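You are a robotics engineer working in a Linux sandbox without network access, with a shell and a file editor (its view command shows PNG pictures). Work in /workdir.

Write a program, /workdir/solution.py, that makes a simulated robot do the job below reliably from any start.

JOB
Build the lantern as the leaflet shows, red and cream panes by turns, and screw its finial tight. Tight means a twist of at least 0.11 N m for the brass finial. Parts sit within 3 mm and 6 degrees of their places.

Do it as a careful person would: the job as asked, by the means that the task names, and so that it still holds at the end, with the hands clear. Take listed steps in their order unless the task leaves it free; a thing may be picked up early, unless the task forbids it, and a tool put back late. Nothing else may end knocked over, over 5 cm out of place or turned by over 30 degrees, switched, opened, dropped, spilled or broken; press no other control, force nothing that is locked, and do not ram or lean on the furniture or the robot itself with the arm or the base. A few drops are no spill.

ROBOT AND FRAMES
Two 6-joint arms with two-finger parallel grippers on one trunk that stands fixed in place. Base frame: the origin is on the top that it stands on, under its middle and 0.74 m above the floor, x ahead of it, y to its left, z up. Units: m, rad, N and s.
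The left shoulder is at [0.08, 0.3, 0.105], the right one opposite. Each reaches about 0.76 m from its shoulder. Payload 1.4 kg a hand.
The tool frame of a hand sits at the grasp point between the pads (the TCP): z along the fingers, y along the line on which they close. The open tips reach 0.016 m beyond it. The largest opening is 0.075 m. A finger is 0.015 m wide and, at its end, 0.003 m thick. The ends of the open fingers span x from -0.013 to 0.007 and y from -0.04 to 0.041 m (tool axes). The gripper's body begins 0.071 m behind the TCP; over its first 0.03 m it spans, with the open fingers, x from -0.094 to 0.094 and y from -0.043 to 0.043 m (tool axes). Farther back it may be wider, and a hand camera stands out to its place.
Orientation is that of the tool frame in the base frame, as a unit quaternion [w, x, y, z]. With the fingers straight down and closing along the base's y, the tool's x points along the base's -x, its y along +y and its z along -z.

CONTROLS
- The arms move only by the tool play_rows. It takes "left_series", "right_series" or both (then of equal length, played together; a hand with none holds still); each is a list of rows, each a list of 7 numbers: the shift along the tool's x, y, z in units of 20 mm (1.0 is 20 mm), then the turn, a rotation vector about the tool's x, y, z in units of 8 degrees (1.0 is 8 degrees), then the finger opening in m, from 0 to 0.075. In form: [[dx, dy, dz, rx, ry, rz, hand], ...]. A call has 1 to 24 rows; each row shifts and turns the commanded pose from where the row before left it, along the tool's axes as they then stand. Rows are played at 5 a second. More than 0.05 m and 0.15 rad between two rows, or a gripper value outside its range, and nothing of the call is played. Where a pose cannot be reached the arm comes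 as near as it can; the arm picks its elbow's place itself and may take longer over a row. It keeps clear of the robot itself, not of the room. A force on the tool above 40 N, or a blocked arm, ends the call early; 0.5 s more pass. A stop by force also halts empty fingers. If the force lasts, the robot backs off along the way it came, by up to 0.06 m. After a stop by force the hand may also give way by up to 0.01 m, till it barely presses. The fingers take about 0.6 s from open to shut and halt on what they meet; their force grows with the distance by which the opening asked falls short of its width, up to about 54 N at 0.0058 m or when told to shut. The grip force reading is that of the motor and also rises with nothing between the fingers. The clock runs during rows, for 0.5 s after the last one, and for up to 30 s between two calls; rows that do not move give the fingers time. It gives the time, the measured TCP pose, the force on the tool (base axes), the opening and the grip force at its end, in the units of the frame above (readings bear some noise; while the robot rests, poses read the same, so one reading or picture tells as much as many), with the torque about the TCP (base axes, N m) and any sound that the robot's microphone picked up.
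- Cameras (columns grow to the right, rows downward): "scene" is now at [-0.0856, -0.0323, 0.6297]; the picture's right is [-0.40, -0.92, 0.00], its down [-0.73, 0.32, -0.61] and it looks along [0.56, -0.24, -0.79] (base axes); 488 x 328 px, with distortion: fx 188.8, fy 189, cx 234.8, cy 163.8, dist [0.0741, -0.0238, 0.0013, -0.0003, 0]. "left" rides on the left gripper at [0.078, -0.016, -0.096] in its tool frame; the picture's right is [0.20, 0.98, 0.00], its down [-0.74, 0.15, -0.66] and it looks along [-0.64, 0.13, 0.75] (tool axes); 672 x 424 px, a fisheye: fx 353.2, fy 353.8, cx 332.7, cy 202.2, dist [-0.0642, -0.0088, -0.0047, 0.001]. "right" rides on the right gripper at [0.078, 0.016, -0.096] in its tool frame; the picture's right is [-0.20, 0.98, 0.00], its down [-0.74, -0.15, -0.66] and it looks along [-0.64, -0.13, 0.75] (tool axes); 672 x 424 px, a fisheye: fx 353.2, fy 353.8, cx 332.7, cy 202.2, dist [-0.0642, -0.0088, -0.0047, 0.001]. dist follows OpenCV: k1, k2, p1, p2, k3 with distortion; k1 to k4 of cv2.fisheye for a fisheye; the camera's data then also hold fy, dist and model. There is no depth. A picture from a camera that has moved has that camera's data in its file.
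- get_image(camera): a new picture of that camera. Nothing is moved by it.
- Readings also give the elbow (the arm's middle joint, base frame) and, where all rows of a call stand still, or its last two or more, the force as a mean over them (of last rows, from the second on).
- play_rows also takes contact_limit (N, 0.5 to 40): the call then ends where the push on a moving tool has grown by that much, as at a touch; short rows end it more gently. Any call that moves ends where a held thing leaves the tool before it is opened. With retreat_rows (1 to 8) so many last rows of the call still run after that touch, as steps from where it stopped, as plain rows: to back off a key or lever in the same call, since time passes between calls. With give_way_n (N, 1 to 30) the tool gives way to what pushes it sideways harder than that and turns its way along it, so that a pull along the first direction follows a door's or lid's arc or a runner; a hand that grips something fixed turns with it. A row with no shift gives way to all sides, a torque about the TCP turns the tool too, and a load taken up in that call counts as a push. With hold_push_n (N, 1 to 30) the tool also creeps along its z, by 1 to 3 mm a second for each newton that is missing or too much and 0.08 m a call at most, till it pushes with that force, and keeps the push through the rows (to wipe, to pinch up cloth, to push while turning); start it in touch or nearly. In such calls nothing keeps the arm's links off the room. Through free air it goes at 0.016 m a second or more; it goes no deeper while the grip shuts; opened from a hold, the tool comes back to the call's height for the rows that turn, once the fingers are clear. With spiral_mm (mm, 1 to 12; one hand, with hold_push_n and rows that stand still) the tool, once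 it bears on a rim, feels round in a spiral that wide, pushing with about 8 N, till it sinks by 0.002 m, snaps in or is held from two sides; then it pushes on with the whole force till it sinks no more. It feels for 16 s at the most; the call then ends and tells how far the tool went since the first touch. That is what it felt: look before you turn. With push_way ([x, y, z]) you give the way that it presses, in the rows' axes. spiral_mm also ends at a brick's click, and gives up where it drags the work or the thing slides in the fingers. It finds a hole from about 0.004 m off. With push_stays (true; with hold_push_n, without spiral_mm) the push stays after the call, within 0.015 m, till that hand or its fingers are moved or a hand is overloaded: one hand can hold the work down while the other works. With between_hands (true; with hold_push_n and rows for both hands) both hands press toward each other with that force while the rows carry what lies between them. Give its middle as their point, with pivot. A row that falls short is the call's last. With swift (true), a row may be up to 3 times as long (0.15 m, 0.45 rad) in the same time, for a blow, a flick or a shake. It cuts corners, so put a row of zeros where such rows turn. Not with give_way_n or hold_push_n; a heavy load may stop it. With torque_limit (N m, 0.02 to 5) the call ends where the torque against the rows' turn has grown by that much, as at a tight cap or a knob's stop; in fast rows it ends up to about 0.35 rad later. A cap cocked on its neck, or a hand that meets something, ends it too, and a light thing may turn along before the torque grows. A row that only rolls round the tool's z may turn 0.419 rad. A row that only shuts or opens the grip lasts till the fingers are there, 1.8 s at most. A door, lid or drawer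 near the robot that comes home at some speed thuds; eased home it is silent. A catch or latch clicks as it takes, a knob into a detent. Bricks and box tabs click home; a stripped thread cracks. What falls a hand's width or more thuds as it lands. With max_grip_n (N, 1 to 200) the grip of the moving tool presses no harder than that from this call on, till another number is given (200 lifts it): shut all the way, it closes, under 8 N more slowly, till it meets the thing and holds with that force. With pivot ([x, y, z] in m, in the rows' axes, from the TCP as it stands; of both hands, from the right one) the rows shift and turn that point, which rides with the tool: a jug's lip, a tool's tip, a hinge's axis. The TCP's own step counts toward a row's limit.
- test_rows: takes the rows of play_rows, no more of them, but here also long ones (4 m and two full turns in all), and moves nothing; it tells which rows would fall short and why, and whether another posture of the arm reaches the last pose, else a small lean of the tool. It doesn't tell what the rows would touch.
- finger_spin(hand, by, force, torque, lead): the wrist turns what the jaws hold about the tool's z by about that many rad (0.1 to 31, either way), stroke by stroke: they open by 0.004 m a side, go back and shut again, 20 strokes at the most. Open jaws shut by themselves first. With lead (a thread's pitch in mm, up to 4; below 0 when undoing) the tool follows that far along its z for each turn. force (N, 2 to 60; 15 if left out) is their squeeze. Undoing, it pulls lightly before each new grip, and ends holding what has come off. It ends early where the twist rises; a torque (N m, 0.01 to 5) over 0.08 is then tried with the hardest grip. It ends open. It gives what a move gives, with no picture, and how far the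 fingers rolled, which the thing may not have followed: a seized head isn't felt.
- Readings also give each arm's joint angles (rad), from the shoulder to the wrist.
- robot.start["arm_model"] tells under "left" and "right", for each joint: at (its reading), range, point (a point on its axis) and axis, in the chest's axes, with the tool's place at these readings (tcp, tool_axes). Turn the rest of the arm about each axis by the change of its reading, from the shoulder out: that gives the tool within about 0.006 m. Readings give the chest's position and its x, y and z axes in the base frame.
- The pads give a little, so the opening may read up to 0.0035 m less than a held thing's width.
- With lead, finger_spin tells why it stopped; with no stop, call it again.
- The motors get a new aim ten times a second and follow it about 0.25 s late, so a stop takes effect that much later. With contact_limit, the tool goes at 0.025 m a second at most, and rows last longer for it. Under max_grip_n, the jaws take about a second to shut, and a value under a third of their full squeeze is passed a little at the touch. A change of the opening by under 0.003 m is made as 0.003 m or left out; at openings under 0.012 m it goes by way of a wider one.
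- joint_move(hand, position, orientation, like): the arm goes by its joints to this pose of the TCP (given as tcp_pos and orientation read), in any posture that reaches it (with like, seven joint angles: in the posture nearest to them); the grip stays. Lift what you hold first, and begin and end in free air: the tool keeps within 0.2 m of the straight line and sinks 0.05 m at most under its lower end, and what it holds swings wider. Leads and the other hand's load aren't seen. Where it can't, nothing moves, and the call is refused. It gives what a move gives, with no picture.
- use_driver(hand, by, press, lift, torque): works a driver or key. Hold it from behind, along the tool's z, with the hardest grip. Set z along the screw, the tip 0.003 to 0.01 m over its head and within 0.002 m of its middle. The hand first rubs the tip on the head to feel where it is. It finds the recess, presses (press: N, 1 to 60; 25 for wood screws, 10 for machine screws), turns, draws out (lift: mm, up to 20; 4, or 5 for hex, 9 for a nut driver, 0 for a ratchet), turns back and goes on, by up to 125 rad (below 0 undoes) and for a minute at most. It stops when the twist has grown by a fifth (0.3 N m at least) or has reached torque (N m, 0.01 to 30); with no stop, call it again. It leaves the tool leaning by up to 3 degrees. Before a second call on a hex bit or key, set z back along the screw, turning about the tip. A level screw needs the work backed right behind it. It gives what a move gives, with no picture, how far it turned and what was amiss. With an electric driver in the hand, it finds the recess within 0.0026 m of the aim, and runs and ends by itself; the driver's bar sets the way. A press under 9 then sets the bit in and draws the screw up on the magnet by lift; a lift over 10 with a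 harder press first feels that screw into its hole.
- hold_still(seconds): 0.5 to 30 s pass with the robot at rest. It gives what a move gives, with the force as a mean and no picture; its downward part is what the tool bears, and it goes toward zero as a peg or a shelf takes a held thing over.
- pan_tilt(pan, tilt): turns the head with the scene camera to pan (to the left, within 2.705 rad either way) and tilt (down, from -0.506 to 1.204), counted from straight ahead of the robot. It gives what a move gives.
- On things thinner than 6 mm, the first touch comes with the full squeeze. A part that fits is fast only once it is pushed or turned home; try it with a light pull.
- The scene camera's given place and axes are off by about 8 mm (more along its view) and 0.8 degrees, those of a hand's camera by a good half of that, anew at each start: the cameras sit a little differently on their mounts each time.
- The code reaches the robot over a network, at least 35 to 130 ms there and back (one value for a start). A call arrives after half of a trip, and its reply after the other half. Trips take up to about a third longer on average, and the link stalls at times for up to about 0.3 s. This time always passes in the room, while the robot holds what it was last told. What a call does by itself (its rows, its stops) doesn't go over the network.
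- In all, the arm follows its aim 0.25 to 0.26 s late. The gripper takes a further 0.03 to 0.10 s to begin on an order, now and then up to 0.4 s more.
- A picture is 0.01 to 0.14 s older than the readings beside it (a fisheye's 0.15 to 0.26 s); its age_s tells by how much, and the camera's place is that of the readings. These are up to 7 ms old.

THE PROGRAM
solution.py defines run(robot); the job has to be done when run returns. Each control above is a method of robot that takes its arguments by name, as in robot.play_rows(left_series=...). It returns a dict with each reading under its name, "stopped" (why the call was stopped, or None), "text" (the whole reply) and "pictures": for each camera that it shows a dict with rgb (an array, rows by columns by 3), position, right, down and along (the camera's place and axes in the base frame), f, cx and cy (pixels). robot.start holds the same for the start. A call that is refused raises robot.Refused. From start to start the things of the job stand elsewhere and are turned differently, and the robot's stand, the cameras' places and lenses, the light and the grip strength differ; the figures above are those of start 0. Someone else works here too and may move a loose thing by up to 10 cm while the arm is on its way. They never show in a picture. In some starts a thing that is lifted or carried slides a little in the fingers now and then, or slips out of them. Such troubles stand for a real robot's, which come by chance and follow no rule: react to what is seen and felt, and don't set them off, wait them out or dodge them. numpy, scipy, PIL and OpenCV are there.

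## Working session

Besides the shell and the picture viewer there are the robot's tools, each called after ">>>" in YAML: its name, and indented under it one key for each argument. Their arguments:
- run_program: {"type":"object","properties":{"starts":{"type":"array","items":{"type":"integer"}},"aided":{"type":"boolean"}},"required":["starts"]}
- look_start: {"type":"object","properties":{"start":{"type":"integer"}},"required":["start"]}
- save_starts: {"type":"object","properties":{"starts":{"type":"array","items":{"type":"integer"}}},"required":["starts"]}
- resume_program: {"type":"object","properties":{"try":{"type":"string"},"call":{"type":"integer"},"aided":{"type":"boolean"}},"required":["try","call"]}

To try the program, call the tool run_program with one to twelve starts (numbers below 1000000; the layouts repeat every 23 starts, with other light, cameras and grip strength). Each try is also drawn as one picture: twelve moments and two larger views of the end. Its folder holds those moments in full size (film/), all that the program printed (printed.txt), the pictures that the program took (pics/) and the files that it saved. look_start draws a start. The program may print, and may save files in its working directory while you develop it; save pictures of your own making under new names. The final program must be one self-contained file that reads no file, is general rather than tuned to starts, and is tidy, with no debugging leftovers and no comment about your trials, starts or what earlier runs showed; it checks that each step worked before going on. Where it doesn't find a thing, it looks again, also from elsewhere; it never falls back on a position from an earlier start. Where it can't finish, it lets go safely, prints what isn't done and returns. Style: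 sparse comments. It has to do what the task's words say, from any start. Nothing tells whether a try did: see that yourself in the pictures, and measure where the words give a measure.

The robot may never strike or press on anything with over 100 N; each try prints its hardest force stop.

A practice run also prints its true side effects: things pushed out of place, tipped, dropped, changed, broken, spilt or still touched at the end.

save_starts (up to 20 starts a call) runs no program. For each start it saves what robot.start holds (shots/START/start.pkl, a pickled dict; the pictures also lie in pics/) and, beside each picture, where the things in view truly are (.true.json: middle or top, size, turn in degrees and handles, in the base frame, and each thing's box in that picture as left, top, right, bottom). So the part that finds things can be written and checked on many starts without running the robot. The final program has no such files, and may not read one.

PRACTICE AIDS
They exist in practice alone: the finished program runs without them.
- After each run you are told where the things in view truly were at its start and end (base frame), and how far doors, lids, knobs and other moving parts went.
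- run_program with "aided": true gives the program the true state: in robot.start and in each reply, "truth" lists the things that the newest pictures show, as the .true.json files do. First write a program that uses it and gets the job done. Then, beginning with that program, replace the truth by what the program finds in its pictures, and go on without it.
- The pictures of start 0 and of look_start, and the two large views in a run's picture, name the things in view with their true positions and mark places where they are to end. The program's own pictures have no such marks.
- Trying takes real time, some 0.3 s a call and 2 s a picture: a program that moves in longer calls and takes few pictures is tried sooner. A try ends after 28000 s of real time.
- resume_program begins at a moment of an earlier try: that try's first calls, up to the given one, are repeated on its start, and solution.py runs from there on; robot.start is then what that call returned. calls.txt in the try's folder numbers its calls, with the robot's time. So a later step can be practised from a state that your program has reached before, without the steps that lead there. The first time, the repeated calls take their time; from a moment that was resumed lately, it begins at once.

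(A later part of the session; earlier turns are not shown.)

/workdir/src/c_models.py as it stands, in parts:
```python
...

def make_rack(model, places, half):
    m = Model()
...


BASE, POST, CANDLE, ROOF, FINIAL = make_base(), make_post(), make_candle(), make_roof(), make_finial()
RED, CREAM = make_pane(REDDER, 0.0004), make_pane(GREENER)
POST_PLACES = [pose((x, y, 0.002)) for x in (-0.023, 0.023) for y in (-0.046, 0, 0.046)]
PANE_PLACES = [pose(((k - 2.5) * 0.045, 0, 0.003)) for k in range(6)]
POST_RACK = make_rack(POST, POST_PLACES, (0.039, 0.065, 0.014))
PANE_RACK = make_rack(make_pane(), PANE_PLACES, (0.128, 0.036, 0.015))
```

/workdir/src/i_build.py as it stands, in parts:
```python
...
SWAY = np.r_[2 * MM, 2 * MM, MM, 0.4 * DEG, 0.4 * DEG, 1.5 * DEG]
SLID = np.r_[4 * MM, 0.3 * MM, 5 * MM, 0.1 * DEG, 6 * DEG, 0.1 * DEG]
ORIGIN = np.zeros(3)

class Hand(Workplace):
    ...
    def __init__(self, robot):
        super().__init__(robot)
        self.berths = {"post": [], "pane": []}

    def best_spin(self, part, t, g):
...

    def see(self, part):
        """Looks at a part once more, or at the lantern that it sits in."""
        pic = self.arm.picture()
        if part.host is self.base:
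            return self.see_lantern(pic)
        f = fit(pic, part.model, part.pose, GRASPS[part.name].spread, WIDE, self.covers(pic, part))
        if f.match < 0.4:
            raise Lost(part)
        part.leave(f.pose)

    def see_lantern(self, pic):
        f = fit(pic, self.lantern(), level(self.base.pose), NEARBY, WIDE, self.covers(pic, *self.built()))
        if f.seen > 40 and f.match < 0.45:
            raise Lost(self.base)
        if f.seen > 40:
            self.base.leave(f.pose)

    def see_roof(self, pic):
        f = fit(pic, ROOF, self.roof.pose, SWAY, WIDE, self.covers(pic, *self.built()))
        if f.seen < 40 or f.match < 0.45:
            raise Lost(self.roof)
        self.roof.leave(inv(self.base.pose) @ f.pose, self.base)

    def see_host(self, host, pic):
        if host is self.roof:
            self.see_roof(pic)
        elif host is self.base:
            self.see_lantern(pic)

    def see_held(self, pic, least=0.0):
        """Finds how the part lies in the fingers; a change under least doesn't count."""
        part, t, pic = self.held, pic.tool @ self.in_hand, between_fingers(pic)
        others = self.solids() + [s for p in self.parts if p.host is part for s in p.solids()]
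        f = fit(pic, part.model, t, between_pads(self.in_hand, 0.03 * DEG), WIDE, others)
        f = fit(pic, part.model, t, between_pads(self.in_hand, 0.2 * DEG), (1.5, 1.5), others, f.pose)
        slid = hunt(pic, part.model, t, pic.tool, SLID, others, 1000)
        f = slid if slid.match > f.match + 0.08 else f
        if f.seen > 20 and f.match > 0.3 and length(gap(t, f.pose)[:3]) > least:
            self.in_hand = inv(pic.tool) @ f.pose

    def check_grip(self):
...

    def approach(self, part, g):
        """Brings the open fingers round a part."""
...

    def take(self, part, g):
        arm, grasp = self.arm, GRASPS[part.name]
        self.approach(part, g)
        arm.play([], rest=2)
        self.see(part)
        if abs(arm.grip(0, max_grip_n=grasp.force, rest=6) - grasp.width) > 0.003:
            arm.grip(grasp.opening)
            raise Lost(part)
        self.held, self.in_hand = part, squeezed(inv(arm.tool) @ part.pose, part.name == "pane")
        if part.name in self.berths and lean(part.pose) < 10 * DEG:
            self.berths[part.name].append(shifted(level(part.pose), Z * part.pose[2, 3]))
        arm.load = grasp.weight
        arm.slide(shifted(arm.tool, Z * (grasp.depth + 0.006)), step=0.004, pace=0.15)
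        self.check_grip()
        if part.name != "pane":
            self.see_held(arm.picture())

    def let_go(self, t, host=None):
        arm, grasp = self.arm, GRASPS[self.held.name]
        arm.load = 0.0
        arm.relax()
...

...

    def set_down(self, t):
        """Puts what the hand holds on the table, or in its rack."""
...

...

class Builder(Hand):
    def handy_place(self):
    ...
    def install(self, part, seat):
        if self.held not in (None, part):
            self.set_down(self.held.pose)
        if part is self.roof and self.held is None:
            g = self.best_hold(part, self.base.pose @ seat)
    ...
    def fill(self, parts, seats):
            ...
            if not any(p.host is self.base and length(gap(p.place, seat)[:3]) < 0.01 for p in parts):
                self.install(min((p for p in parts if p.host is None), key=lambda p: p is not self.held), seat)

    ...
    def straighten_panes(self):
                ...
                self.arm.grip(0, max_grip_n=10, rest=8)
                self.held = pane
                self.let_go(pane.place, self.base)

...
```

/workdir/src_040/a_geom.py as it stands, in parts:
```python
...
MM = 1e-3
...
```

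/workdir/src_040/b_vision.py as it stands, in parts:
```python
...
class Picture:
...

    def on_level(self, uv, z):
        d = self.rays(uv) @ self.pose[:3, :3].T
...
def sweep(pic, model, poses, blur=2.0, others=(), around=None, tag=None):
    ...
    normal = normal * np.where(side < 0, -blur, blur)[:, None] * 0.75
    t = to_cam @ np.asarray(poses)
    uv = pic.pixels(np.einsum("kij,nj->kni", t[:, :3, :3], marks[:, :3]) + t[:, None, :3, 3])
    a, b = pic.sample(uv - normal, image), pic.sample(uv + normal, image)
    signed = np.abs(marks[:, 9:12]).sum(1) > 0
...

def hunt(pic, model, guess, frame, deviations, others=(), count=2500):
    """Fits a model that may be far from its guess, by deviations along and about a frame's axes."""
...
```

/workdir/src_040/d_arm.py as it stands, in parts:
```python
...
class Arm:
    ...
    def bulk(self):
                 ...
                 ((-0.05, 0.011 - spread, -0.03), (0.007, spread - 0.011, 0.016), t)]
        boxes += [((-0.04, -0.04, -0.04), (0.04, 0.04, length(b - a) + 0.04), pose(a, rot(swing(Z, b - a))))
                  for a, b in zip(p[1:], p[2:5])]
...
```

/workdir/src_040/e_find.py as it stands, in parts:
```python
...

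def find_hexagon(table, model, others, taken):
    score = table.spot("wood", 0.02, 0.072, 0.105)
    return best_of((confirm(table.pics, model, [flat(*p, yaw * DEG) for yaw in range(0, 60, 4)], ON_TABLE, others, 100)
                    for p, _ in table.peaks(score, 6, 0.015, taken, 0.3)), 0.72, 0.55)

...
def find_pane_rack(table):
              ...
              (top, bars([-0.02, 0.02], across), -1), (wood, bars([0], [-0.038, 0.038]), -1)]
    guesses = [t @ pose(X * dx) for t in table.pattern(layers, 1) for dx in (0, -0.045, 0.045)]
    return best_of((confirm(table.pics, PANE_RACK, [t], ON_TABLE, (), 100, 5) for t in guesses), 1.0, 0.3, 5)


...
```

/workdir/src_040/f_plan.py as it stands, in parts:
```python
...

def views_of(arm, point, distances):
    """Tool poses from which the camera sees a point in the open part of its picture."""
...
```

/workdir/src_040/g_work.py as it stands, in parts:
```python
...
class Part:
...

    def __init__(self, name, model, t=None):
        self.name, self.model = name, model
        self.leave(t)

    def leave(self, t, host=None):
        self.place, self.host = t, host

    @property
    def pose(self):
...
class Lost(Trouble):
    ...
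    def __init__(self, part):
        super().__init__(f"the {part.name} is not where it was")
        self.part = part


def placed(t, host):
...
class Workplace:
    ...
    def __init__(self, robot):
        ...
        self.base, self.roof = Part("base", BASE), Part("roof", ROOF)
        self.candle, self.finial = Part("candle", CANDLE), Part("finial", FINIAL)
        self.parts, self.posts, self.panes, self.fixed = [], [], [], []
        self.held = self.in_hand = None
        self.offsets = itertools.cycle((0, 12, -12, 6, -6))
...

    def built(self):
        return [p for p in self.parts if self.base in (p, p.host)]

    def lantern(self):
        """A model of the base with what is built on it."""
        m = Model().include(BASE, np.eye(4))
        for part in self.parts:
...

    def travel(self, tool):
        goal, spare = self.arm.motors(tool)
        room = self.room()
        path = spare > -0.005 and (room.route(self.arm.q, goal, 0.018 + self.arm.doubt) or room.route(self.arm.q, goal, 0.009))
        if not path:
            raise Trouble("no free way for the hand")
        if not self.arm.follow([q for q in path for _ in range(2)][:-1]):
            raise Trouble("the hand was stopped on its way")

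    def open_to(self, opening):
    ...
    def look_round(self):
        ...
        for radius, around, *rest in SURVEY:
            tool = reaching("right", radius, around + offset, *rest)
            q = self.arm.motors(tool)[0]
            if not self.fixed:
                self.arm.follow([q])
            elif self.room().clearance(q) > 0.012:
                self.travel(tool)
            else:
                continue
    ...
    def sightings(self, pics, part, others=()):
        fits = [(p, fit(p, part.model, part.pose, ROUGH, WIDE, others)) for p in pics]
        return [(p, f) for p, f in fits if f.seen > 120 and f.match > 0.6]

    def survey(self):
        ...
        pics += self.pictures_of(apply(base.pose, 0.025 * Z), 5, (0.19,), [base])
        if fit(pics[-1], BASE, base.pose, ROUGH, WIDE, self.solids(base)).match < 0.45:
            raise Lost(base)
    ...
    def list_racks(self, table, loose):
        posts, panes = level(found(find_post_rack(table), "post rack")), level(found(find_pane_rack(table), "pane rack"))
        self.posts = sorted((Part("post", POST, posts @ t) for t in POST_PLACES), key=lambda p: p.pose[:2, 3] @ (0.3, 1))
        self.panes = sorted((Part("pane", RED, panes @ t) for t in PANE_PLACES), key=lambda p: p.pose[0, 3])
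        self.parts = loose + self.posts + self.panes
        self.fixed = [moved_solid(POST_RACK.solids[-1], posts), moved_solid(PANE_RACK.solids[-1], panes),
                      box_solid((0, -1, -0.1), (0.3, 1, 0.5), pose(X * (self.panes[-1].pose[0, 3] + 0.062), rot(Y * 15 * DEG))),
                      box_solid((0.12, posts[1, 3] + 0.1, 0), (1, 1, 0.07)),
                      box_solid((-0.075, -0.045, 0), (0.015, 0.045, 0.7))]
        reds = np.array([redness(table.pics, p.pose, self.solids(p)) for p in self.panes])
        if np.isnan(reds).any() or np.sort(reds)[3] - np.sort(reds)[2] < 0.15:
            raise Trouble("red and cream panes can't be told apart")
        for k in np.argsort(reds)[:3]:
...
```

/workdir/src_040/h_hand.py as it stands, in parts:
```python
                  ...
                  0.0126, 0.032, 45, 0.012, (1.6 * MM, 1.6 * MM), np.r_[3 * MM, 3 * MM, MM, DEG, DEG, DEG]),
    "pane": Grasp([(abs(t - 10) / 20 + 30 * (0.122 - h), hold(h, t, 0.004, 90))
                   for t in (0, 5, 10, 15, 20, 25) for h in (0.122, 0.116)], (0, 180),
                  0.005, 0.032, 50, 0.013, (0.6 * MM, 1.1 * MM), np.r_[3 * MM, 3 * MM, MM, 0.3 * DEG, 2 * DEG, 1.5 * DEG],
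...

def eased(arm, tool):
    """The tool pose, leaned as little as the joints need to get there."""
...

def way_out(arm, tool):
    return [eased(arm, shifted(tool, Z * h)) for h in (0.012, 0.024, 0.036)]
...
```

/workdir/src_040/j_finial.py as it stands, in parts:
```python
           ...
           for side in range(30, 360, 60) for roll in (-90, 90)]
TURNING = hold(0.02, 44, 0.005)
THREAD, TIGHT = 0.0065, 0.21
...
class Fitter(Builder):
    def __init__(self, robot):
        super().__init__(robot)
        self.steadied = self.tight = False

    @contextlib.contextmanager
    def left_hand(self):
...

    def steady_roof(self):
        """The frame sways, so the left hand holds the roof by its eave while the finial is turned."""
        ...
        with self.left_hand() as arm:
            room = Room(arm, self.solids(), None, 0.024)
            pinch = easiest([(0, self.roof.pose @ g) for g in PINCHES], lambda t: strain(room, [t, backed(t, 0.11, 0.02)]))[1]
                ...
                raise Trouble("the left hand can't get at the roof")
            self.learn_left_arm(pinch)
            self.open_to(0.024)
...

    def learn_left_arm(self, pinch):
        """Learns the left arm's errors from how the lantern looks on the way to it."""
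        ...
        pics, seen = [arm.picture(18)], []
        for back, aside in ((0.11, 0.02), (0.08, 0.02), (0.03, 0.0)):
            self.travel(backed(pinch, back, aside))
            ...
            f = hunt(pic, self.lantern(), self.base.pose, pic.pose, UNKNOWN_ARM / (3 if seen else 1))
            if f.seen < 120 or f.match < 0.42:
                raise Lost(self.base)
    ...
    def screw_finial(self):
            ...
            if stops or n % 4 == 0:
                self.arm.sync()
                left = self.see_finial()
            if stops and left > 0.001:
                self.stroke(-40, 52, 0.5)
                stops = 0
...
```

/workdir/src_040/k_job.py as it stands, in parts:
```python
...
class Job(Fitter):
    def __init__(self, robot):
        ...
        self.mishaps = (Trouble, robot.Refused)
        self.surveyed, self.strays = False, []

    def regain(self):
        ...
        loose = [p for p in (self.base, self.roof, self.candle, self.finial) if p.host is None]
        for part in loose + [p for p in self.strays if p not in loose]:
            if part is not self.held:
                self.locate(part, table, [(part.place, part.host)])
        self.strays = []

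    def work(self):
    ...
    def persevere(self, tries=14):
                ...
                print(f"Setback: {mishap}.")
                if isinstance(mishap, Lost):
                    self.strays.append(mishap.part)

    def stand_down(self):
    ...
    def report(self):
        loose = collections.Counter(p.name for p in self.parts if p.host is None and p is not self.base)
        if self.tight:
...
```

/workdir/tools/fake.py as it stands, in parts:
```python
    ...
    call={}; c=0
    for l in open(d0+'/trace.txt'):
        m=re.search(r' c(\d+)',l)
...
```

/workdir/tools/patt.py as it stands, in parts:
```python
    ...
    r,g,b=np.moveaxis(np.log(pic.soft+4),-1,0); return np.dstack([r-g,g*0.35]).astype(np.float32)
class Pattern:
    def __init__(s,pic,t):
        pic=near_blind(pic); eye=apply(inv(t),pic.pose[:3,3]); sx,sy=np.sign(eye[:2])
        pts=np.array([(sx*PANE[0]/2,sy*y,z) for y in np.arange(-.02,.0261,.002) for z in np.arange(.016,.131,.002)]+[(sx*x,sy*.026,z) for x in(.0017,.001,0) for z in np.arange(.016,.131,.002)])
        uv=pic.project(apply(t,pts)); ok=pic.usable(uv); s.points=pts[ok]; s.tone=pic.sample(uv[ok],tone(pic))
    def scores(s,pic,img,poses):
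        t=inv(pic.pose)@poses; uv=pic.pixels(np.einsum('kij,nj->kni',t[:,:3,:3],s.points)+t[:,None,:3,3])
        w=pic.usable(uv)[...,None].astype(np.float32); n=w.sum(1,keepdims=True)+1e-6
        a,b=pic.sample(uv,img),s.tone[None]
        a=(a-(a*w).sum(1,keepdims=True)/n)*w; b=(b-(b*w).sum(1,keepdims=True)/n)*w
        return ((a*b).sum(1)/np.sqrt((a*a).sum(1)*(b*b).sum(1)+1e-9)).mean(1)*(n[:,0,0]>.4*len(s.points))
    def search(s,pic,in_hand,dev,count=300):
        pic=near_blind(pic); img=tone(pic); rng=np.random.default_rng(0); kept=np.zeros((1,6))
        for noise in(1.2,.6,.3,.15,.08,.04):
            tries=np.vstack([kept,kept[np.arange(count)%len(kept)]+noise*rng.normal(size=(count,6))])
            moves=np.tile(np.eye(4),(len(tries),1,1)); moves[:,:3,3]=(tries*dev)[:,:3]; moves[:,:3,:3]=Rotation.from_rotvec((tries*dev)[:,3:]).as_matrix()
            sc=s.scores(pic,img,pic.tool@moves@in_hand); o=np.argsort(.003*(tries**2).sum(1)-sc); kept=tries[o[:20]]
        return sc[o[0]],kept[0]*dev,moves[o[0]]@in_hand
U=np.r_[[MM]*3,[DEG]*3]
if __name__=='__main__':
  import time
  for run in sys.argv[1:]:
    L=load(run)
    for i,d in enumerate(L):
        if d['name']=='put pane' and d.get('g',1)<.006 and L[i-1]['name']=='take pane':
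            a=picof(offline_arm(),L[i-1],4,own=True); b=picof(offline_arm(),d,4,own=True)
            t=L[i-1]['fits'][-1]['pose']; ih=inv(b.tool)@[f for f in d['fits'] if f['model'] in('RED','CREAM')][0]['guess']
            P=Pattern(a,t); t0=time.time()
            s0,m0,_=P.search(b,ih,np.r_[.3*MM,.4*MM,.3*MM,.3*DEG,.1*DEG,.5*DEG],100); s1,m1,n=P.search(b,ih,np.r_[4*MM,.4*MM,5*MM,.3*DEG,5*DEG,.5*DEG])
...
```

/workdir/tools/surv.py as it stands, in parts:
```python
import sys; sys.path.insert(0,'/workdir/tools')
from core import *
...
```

```bash
cd /workdir && python3 - <<'E'
def sub(fn,*pairs):
    s=open(fn).read()
    for a,b in zip(pairs[::2],pairs[1::2]):
        assert s.count(a)==1,(fn,s.count(a),a)
        s=s.replace(a,b)
    open(fn,'w').write(s)
def between(fn,a,b,new):
    s=open(fn).read(); i=s.index(a); j=s.index(b,i) if b else len(s); open(fn,'w').write(s[:i]+new+s[j:])

between('src/b_vision.py','def hunt(',None,'''def narrow_down(score, guess, frame, deviations, count):
    """The best poses round a guess, by deviations along and about a frame's axes, searched coarsely at first."""
    rng, in_frame, best, kept = np.random.default_rng(0), inv(frame) @ guess, guess, np.zeros((1, 6))
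    for blur, noise in ((9, 1.2), (7, 0.5), (5, 0.25), (3.5, 0.12), (2.5, 0.06)):
        tries = np.vstack([kept, kept[np.arange(count) % len(kept)] + noise * rng.normal(size=(count, 6))])
        moves = np.tile(np.eye(4), (len(tries), 1, 1))
        moves[:, :3, 3] = (tries * deviations)[:, :3]
        moves[:, :3, :3] = Rotation.from_rotvec((tries * deviations)[:, 3:]).as_matrix()
        poses = frame @ moves @ in_frame
        order = np.argsort(0.002 * (tries ** 2).sum(1) - score(poses, blur, best))[:40]
        kept, best = tries[order], poses[order[0]]
    return poses[order]


def hunt(pic, model, guess, frame, deviations, others=(), count=2500):
    """Fits a model that may be far from its guess."""
    poses = narrow_down(lambda poses, blur, best: sweep(pic, model, poses, blur, others, best),
                        guess, frame, deviations, count)
    root = spread_at(frame, deviations, poses[0])
    fits = [fit(pic, model, t, root @ root.T / 9, (6, 5, 4, 3, 2, 2, 1.5), others) for t in poses[:30:10]]
    return max(fits, key=lambda f: f.match)
''')
sub('src/b_vision.py','''    def on_level(self''','''    def project_at(self, poses, points):
        t = inv(self.pose) @ np.asarray(poses)
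        return self.pixels(points @ t[:, :3, :3].transpose(0, 2, 1) + t[:, None, :3, 3])

    def on_level(self''','''    t = to_cam @ np.asarray(poses)
    uv = pic.pixels(np.einsum("kij,nj->kni", t[:, :3, :3], marks[:, :3]) + t[:, None, :3, 3])
''','''    uv = pic.project_at(poses, marks[:, :3])
''')

between('src/c_models.py','def make_rack(','BASE, POST, CANDLE','''def make_rack(half, stock):
    m = Model()
    for model, t in stock:
        m.include(model, t)
    m.box(np.multiply(half, [-1, -1, 0]), half)
    return m


def make_pane_rack(stock):
    m = make_rack((0.128, 0.036, 0.015), stock)
    for t in PANE_PLACES:
        if all(length(gap(t, taken)[:3]) > 0.01 for _, taken in stock):
            mouth = t[:3, 3] + 0.012 * Z
            for s in (-1, 1):
                side, end = mouth + s * 0.0027 * X, mouth + s * 0.0274 * Y
                m.line(side - 0.027 * Y, side + 0.027 * Y, s * X, BRIGHTER, 8)
                m.line(end - 0.0018 * X, end + 0.0018 * X, s * Y, BRIGHTER, 4)
    return m


''')
sub('src/c_models.py','RED, CREAM = make_pane(REDDER, 0.0004), make_pane(GREENER)','RED, CREAM, ANY_PANE = make_pane(REDDER, 0.0004), make_pane(GREENER), make_pane()',
'''POST_RACK = make_rack(POST, POST_PLACES, (0.039, 0.065, 0.014))
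PANE_RACK = make_rack(make_pane(), PANE_PLACES, (0.128, 0.036, 0.015))''','''POST_RACK = make_rack((0.039, 0.065, 0.014), [(POST, t) for t in POST_PLACES])
PANE_RACK = make_pane_rack([(ANY_PANE, t) for t in PANE_PLACES])''')

sub('src/d_arm.py','''((-0.04, -0.04, -0.04), (0.04, 0.04, length(b - a) + 0.04)''','''((-0.048, -0.048, -0.04), (0.048, 0.048, length(b - a) + 0.04)''')

sub('src/e_find.py','taken, 0.3)), 0.72, 0.55)','taken, 0.3)), 0.65, 0.4)',
'''    guesses = [t @ pose(X * dx) for t in table.pattern(layers, 1) for dx in (0, -0.045, 0.045)]
    return best_of((confirm(table.pics, PANE_RACK, [t], ON_TABLE, (), 100, 5) for t in guesses), 1.0, 0.3, 5)
''','''    rack = best_of((confirm(table.pics, PANE_RACK, [t], ON_TABLE, (), 100, 5) for t in table.pattern(layers, 1)), 1.0, 0.3)
    if rack is None:
        return None

    def stands(k):
        poses = [rack @ PANE_PLACES[0] @ pose(X * 0.045 * k, rot(Y * a * DEG)) for a in range(-4, 5)]
        return sum(sweep(pic, ANY_PANE, poses, 2.5) for pic in table.pics).max()

    # The row fits nearly as well when it is off by one pane.
    return rack @ pose(X * 0.045 * (np.convolve([stands(k) for k in range(-1, 7)], np.ones(6), "valid").argmax() - 1))
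''')
open('src/e_find.py','a').write('''

class Pattern:
    """The look of a held pane's silk, which tells how it has slid since; its edges alone don't, seen edge on."""

    def __init__(self, pic, t):
        sides = np.r_[np.sign(apply(inv(t), pic.pose[:3, 3])[:2]), 1]
        across = [(PANE[0] / 2, y) for y in np.arange(-0.02, 0.025, 0.004)] + [(x, PANE[1] / 2) for x in (0.0015, 0)]
        self.points = np.array([(x, y, z) for x, y in across for z in np.arange(0.016, PANE[2], 0.0015)]) * sides
        self.shape = (len(across), len(self.points) // len(across), -1)
        uv = pic.project(apply(t, self.points))
        self.known, self.tones = pic.usable(uv), pic.sample(uv, self.tones_of(pic))

    @staticmethod
    def tones_of(pic):
        red, green, _ = np.moveaxis(np.log(pic.soft + 4), -1, 0)
        return np.dstack([red - green, 0.35 * green])

    def likeness(self, pic, tones, poses, shown):
        uv = pic.project_at(poses, self.points)
        weight = (pic.usable(uv) & shown).reshape(len(poses), *self.shape).astype(np.float32)
        pair = pic.sample(uv, tones).reshape(len(poses), *self.shape), self.tones.reshape(self.shape)
        total = 0
        for axes in ((1, 2), 2):
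            count = weight.sum(axes, keepdims=True) + 1e-6
            a, b = ((v - (v * weight).sum(axes, keepdims=True) / count) * weight for v in pair)
            total += (a * b).sum((1, 2, 3)) / np.sqrt((a * a).sum((1, 2, 3)) * (b * b).sum((1, 2, 3)) + 1e-9) / 2
        return total * ramp(weight.sum((1, 2, 3)) / shown.sum(), 0.3, 0.7)

    def follow(self, pic, t, others):
        """The pane's pose, where it is surely no longer t."""
        shown, tones = self.known & ~hidden(apply(t, self.points), pic.pose[:3, 3], others, 0.003), self.tones_of(pic)
        if shown.sum() < 0.8 * self.known.sum():
            return t
        poses = [narrow_down(lambda poses, *_: self.likeness(pic, tones, poses, shown), t, pic.tool, deviations, count)[0]
                 for deviations, count in ((GIVE, 60), (SLID + GIVE, 400))]
        stayed, slid = self.likeness(pic, tones, poses, shown)
        return poses[1] if slid > max(0.55, stayed + 0.03) else t
''')
sub('src/e_find.py','''

def find_hexagon(''','''GIVE = np.r_[0.1 * MM, 0.2 * MM, 0.1 * MM, 0.3 * DEG, 0.05 * DEG, 0.4 * DEG]
SLID = np.r_[4 * MM, 0.2 * MM, 5 * MM, 0.1 * DEG, 6 * DEG, 0.1 * DEG]


def find_hexagon(''')

sub('src/g_work.py','''        self.place, self.host = t, host

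''','''        self.place, self.host, self.astray = t, host, False

''','''        self.part = part

''','''        part.astray = True

''','''        self.candle, self.finial = Part("candle", CANDLE), Part("finial", FINIAL)
''','''        self.candle, self.finial = Part("candle", CANDLE), Part("finial", FINIAL)
        self.rack, self.post_rack = Part("pane rack", PANE_RACK), Part("post rack", POST_RACK)
''','''            raise Trouble("the hand was stopped on its way")
''','''            self.arm.play([])
            self.check_grip()
            raise Trouble("the hand was stopped on its way")

    def check_grip(self):
        if self.held is not None and self.arm.width < 0.002:
            part, self.held, self.arm.load = self.held, None, 0.0
            part.leave(self.arm.tool @ self.in_hand)
            raise Lost(part)
''','''            tool = reaching("right", radius, around + offset, *rest)
''','''            tool = eased(self.arm, reaching("right", radius, around + offset, *rest))
''','''            elif self.room().clearance(q) > 0.012:
                self.travel(tool)
''','''            elif self.room().clearance(q) > 0.012 and self.way_to(tool):
                self.travel(tool)
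''','''    def travel(self, tool):
        goal, spare = self.arm.motors(tool)
        room = self.room()
        path = spare > -0.005 and (room.route(self.arm.q, goal, 0.018 + self.arm.doubt) or room.route(self.arm.q, goal, 0.009))
        if not path:
''','''    def way_to(self, tool):
        room, (goal, spare) = self.room(), self.arm.motors(tool)
        return spare > -0.005 and (room.route(self.arm.q, goal, 0.018 + self.arm.doubt) or room.route(self.arm.q, goal, 0.009))

    def travel(self, tool):
        path = self.way_to(tool)
        if not path:
''','self.solids(base)).match < 0.45','self.solids(base)).match < 0.35',
'if f.seen > 120 and f.match > 0.6]','if f.seen > 120 and f.match > 0.55]')
between('src/g_work.py','        posts, panes = level(found(find_post_rack','        reds = ','''        posts, panes = level(found(find_post_rack(table), "post rack")), level(found(find_pane_rack(table), "pane rack"))
        self.post_rack.leave(posts)
        self.rack.leave(panes)
        self.posts = sorted((Part("post", POST, posts @ t) for t in POST_PLACES), key=lambda p: p.pose[:2, 3] @ (0.3, 1))
        self.panes = sorted((Part("pane", RED, t, self.rack) for t in PANE_PLACES), key=lambda p: p.pose[0, 3])
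        self.parts = loose + self.posts + self.panes
        self.fixed = [moved_solid(POST_RACK.solids[-1], posts), moved_solid(PANE_RACK.solids[-1], panes),
                      box_solid((0, -1, -0.1), (0.3, 1, 0.5), pose(X * (self.panes[-1].pose[0, 3] + 0.062), rot(Y * 15 * DEG))),
                      box_solid((0.12, posts[1, 3] + 0.1, 0), (1, 1, 0.07)),
                      box_solid((-0.075, -0.045, 0), (0.015, 0.045, 0.7))]
''')
sub('src/g_work.py','''    def __init__(self, name, model, t=None):
        self.name, self.model = name, model
        self.leave(t)
''','''    def __init__(self, name, model, t=None, host=None):
        self.name, self.model = name, model
        self.leave(t, host)
''','''    def built(self):
        return [p for p in self.parts if self.base in (p, p.host)]
''','''    def built(self):
        return [p for p in self.parts if self.base in (p, p.host)]

    def racked(self):
        return [p for p in self.panes if p.host is self.rack and p is not self.held]
''')
# move eased to the planner
s=open('src/h_hand.py').read(); i=s.index('def eased('); j=s.index('def way_out('); e=s[i:j]; open('src/h_hand.py','w').write(s[:i]+s[j:])
sub('src/f_plan.py','def views_of(',e+'def views_of(')
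sub('src/h_hand.py','''    "pane": Grasp([(abs(t - 10) / 20 + 30 * (0.122 - h), hold(h, t, 0.004, 90))
                   for t in (0, 5, 10, 15, 20, 25) for h in (0.122, 0.116)], (0, 180),''','''    "pane": Grasp([(abs(t - 10) / 20 + 60 * (h - 0.114), hold(h, t, 0.016 - t * 0.0005, 90))
                   for t in (0, 5, 10, 15, 20, 25) for h in (0.114, 0.122)], (0, 180),''')

sub('src/i_build.py','''SLID = np.r_[4 * MM, 0.3 * MM, 5 * MM, 0.1 * DEG, 6 * DEG, 0.1 * DEG]
''','','''        self.berths = {"post": [], "pane": []}
''','''        self.pattern = None
''')
between('src/i_build.py','    def see(self','    def approach(','''    def see(self, part):
        """Looks at a part once more, or at the rack or the lantern that it sits in."""
        pic = self.arm.picture()
        if part.host in (self.base, self.rack):
            return self.see_host(part.host, pic)
        f = fit(pic, part.model, part.pose, GRASPS[part.name].spread, WIDE, self.covers(pic, part))
        if f.match < 0.3:
            raise Lost(part)
        part.leave(f.pose)

    def see_rack(self, pic):
        model = make_pane_rack([(p.model, p.place) for p in self.racked()])
        f = fit(pic, model, level(self.rack.pose), NEARBY, WIDE, self.covers(pic, *self.racked()))
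        if f.seen > 40 and f.match > 0.3:
            self.rack.leave(f.pose)

    def see_lantern(self, pic):
        f = fit(pic, self.lantern(), level(self.base.pose), NEARBY, WIDE, self.covers(pic, *self.built()))
        if f.seen > 40 and f.match < 0.32:
            raise Lost(self.base)
        if f.seen > 40:
            self.base.leave(f.pose)

    def see_roof(self, pic):
        f = fit(pic, ROOF, self.roof.pose, SWAY, WIDE, self.covers(pic, *self.built()))
        if f.seen < 40 or f.match < 0.32:
            raise Lost(self.roof)
        self.roof.leave(inv(self.base.pose) @ f.pose, self.base)

    def see_host(self, host, pic):
        if host is not None:
            {self.roof: self.see_roof, self.base: self.see_lantern, self.rack: self.see_rack}[host](pic)

    def see_held(self, pic, least=0.0):
        """Finds how the part lies in the fingers, and how far it has slid; less than least doesn't count."""
        part, pic = self.held, between_fingers(pic)
        now = t = pic.tool @ self.in_hand
        others = self.solids() + [s for p in self.parts if p.host is part for s in p.solids()]
        if self.pattern is not None:
            now = self.pattern.follow(pic, t, others)
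        else:
            f = fit(pic, part.model, t, between_pads(self.in_hand, 0.03 * DEG), WIDE, others)
            f = fit(pic, part.model, t, between_pads(self.in_hand, 0.2 * DEG), (1.5, 1.5), others, f.pose)
            f = max((f.match + 0.08, f), *[(g.match, g) for g in [hunt(pic, part.model, t, pic.tool, SLID, others, 1000)]],
                    key=lambda pair: pair[0])[1]
            if f.seen > 20 and f.match > 0.3:
                now = f.pose
        slid = length(gap(t, now)[:3])
        if slid > least:
            self.in_hand = inv(pic.tool) @ now
        return slid

''')
sub('src/i_build.py','''            f = max((f.match + 0.08, f), *[(g.match, g) for g in [hunt(pic, part.model, t, pic.tool, SLID, others, 1000)]],
                    key=lambda pair: pair[0])[1]
''','''            far = hunt(pic, part.model, t, pic.tool, SLID, others, 1000)
            f = far if far.match > f.match + 0.08 else f
''')
between('src/i_build.py','    def take(','    def let_go(','''    def take(self, part, g):
        arm, grasp = self.arm, GRASPS[part.name]
        self.approach(part, g)
        arm.play([], rest=2)
        self.see(part)
        if abs(arm.grip(0, max_grip_n=grasp.force, rest=6) - grasp.width) > 0.003:
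            arm.grip(grasp.opening)
            raise Lost(part)
        self.held, self.in_hand = part, squeezed(inv(arm.tool) @ part.pose, part.name == "pane")
        self.pattern = Pattern(between_fingers(arm.picture()), arm.tool @ self.in_hand) if part.name == "pane" else None
        self.lift(grasp)

    def lift(self, grasp):
        self.arm.load = grasp.weight
        self.arm.slide(shifted(self.arm.tool, Z * (grasp.depth + 0.006)), step=0.004, pace=0.15)
        self.check_grip()
        if self.pattern is None:
            self.see_held(self.arm.picture())

''')
between('src/i_build.py','    def set_down(','class Builder','''    def set_down(self, t, host=None):
        """Puts what the hand holds on the table, or in its rack."""
        arm = self.arm
        if self.held.name in ("post", "pane"):
            return self.put(t, host)
        self.travel(shifted(t @ inv(self.in_hand), Z * 0.018))
        self.check_grip()
        if self.see_held(arm.picture(), 1.5 * MM) > 0.003:
            self.travel(shifted(t @ inv(self.in_hand), Z * 0.018))
        arm.slide(shifted(t @ inv(self.in_hand), Z * 0.002), step=0.004, pace=0.15, rest=0)
        arm.lower(self.in_hand[:3, 3], t[2, 3] - 0.006)
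        self.let_go(arm.tool @ self.in_hand)

    def put_back(self):
        self.set_down(self.held.place, self.held.host)

    def over(self, seat, host, height, aside=ORIGIN):
        """The tool pose that holds the part over the mouth of its seat."""
        return shifted(placed(seat, host) @ inv(self.in_hand), Z * (GRASPS[self.held.name].depth + height) + aside)

    def look(self, host):
        self.check_grip()
        pic = self.arm.picture()
        if self.held is not self.roof:
            self.see_host(host, pic)
        return self.see_held(pic, 1.5 * MM)

    def bring(self, seat, host):
        """Carries the part to just before its seat; gives the seat, turned as the hand likes it."""
        part = self.held
        for _ in range(3):
            turn = self.best_spin(part, placed(seat, host), inv(self.in_hand))[1]
            if turn is None:
                if seat is not part.place:
                    self.put_back()
                raise Trouble(f"the {part.name} lies awry in the fingers")
            turned_seat, aside = seat @ turn, 0.008 * Z
            if part.name == "pane" and host is self.base:
                outwards = unit(host.pose[:3, :3] @ seat[:3, 3] * [1, 1, 0])
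                aside = outwards * (0.026 - 0.008 * outwards @ self.over(turned_seat, host, 0)[:3, 1])
            self.travel(eased(self.arm, self.over(turned_seat, host, 0.005, aside)))
            if self.look(host) < 0.003:
                break
        return turned_seat

    def tap(self, seat, host, search):
        """Taps the part on its seat a few times, each at the likeliest place; true once it has sunk in."""
        arm, part, grasp = self.arm, self.held, GRASPS[self.held.name]
        across = unit(self.over(seat, host, 0)[:3, 1] * [1, 1, 0])
        axes = np.array([across, np.cross(Z, across)])

        def rim():
            return placed(seat, host)[:3, 3] + Z * grasp.depth

        def foot():
            return apply(arm.tool, self.in_hand[:3, 3]) - rim()

        def aim(aside):
            goal = rim() + aside + 0.0035 * arm.arc(rim())
            return arm.steer(self.in_hand[:3, 3], goal, np.r_[grasp.play / 2, 1.6 * MM])

        arm.sync()
        for count in range(5):
            aside = search.best() @ axes
            arm.slide(self.over(seat, host, 0.004, aside), pace=0.15, rest=0)
            if part is self.roof:
                arm.settle(self.over(seat, host, 0.0035, aside))
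            if count == 0:
                aim(aside)
                arm.play([], rest=2)
                if self.look(host) > 0.004:
                    return False
            self.check_grip()
            if not aim(aside) and length(foot()[:2] - aside[:2]) > 0.002:
                return False
            here = foot()
            if arm.lower(self.in_hand[:3, 3], rim()[2] - min(0.005, 0.6 * grasp.depth)) and length(foot()[:2]) < 0.007:
                self.check_grip()
                if part is self.finial:
                    return True
                arm.slide(self.over(seat, host, -0.001 - grasp.depth, foot() * [1, 1, 0]), step=0.002, pace=0.08, rest=0)
                arm.lower(self.in_hand[:3, 3], rim()[2] - grasp.depth - 0.003)
                if foot()[2] < -0.55 * grasp.depth:
                    return True
                arm.slide(self.over(seat, host, 0.002, foot() * [1, 1, 0]), step=0.002, pace=0.15, rest=0)
            search.missed(axes @ (here - arm.arc(rim()) * here[2]))
        return False

    def put(self, seat, host):
        """Brings what the hand holds into its seat on a host."""
        arm, part, grip = self.arm, self.held, None
        for _ in range(7):
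            turned_seat = self.bring(seat, host)
            if self.in_hand is not grip:
                grip, search = self.in_hand, Search(GRASPS[part.name].play)
            before, sunk = arm.tool, False
            try:
                sunk = self.tap(turned_seat, host, search)
            finally:
                if not sunk:
                    arm.slide(shifted(arm.tool, Z * 0.003), pace=0.15, rest=0)
                    arm.slide(before, pace=0.15, rest=0)
            if sunk:
                self.check_grip()
                self.let_go(turned_seat, host)
                return self.see_host(host, arm.picture())
        raise Trouble(f"the {part.name} doesn't go in")

    def stations(self, part):
        """(cost, (pose, host)) choices of free places where a part may be put down to be taken anew."""
        now, room = part.pose[:3, 3], Room(self.arm, self.solids(part))
        if part.name in ("post", "pane"):
            berths = ([(t, self.rack) for t in PANE_PLACES] if part.name == "pane"
                      else [(self.post_rack.pose @ t, None) for t in POST_PLACES])
            return [(0, berth) for berth in berths
                    if all(length(gap(placed(*berth), p.pose)[:3]) > 0.012 for p in self.posts + self.panes)]
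        options = []
        for radius, around, yaw in itertools.product(np.arange(0.2, 0.38, 0.03), range(-80, 40, 8), (-80, 80)):
            p = shoulder("right") + radius * bearing(around * DEG)
            t = lying(p, (around + yaw) * DEG, FINIAL_R, 0.014) if part is self.finial else flat(*p[:2])
            if room.gaps(moved_balls(part.model.balls, t), table=False).min() > 0.03:
                options.append((20 * length((p - now)[:2]), (t, None)))
        return options

    def fetch(self, part, target):
        """Takes a part so that it can be brought to a target; it may have to be put down another way first."""
        if np.isinf(self.hold_for(part, target)[0]):
            holds = GRASPS[part.name].makeshifts
            station = easiest(self.stations(part), lambda s: self.hold_for(part, placed(*s), holds)[0]
                              + self.hold_for(part, target, start=placed(*s))[0])[1]
            if station is None:
                raise Trouble(f"the hand can't get at the {part.name}")
            self.take(part, self.best_hold(part, placed(*station), holds))
            self.set_down(*station)
        self.take(part, self.best_hold(part, target))


''')
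sub('src/i_build.py','''            self.set_down(self.held.pose)
        if part is self.roof''','''            self.put_back()
        if part is self.roof''','for p in parts if p.host is None), key','for p in parts if p.host is not self.base), key',
'''                self.held = pane
''','''                self.held = pane
''')

between('src/j_finial.py','            room = Room(arm, self.solids(), None, 0.024)','            self.learn_left_arm','''            pinch = self.choose_pinch()
''')
sub('src/j_finial.py','''    def learn_left_arm(''','''    def choose_pinch(self):
        """The hold on the eave that leaves the left hand the most room; another one after each failure."""
        room = Room(self.arm, self.solids(*self.built()), None, OPEN)

        def space(pinch):
            solved = [self.arm.motors(backed(pinch, *step)) for step in ((0, 0), *WAY_TO_PINCH)]
            return min(min(0.2 * spare, room.clearance(q)) for q, spare in solved)

        pinches = sorted((self.roof.pose @ g for g in PINCHES), key=space, reverse=True)
        pinches = [t for t in pinches if space(t) > 0.008]
        if not pinches:
            raise Trouble("the left hand can't get at the roof")
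        return pinches[next(self.pinches_tried) % len(pinches)]

    def learn_left_arm(''','((0.11, 0.02), (0.08, 0.02), (0.03, 0.0)):','WAY_TO_PINCH:','TURNING = ','WAY_TO_PINCH = ((0.11, 0.02), (0.08, 0.02), (0.03, 0.0))\nTURNING = ',
'''        self.steadied = self.tight = False
''','''        self.steadied = self.tight = False
        self.pinches_tried = itertools.count()
''','f.seen < 120 or f.match < 0.42','f.seen < 120 or f.match < 0.36')

sub('src/k_job.py','self.surveyed, self.strays = False, []','self.surveyed = False','''        self.arm.sync()
        self.check_grip()
''','''        self.arm.sync()
        with contextlib.suppress(Lost):
            self.check_grip()
''','''        for part in loose + [p for p in self.strays if p not in loose]:''','''        for part in loose + [p for p in self.parts if p.astray and p not in loose]:''','''        self.strays = []
''','','''                if isinstance(mishap, Lost):
                    self.strays.append(mishap.part)
''','','self.set_down(self.held.pose)','self.put_back()','if p.host is None and p is not self.base)','if p.host in (None, self.rack) and p is not self.base)')
E
cat > /tmp/t7.py <<'E'
import sys; sys.path.insert(0,'/workdir/tools')
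from st import *
for f in sorted(glob.glob('/workdir/runs/04*/trace.txt')):
    import re
    m=re.search(r'steady_roof t\d+ c(\d+)',open(f).read())
    if not m: continue
    w=state(f.replace('trace.txt','state_c%s.pkl'%m[1]))
    w.arm.q=w.arm.motors(reaching("right", 0.25, bearing_from("right", w.base.pose[:3, 3]) / DEG - 55, 0.2, 0, 15))[0]
    R=pickle.load(open(f.replace('trace.txt','rec.pkl'),'rb')); t=[r for r in R if r['side']=='left' and r['name']=='steady_roof'][-1]['tool']
    out=[]; w.pinches_tried=itertools.count()
    with w.left_hand() as arm:
        room=Room(arm,w.solids(*w.built()),None,OPEN)
        for g in PINCHES:
            p=w.roof.pose@g; s=[arm.motors(backed(p,*b)) for b in((0,0),*WAY_TO_PINCH)]
            if min(x[1] for x in s)>0: out.append('%.0f/%.0f: %.2f %.0f'%(heading(p[:3,2])/DEG,heading(p[:3,0])/DEG,min(x[1] for x in s),1000*min(room.clearance(x[0]) for x in s)))
    print(f.split('/')[-2],'was %.0f/%.0f'%(heading(t[:3,2])/DEG,heading(t[:3,0])/DEG),out)
E
python3 /tmp/t7.py; python3 tools/surv.py 040.17 040.24
```

```text
040_start14 was -65/-155 ['-66/-156: 0.11 40', '-66/24: 0.08 45']
040_start15 was -50/-140 ['-107/163: 0.39 33', '-107/-17: 0.44 -5', '-47/-137: 0.49 -22', '-47/43: 0.49 -15']
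040_start24 was -67/-157 ['-66/-156: 0.12 45', '-66/24: 0.09 51']
040_start27 was -72/-162 ['-72/-162: 0.27 52', '-72/18: 0.20 57']
040_start3 was -68/-158 ['-68/-158: 0.16 46', '-68/22: 0.12 49']
[4] 1 [9] 1 [13, 7] 1 [13, 7] 1 040.17 13s [0.73 0.72 0.7  0.   0.   0.   0.73 0.69 0.67 0.   0.   0.  ] [('base', array([ 247., -158.])), ('roof', array([397.,  72.])), ('candle', array([ 461., -428.])), ('finial', array([ 352., -429.]))]
[6] 1 [10] 1 [16, 1] 1 [16, 1] 1 040.24 15s [0.68 0.68 0.66 0.   0.   0.   0.69 0.72 0.66 0.   0.   0.  ] [('base', array([ 344., -178.])), ('roof', array([371.,  32.])), ('candle', array([ 130., -443.])), ('finial', array([ 433., -491.]))]
```

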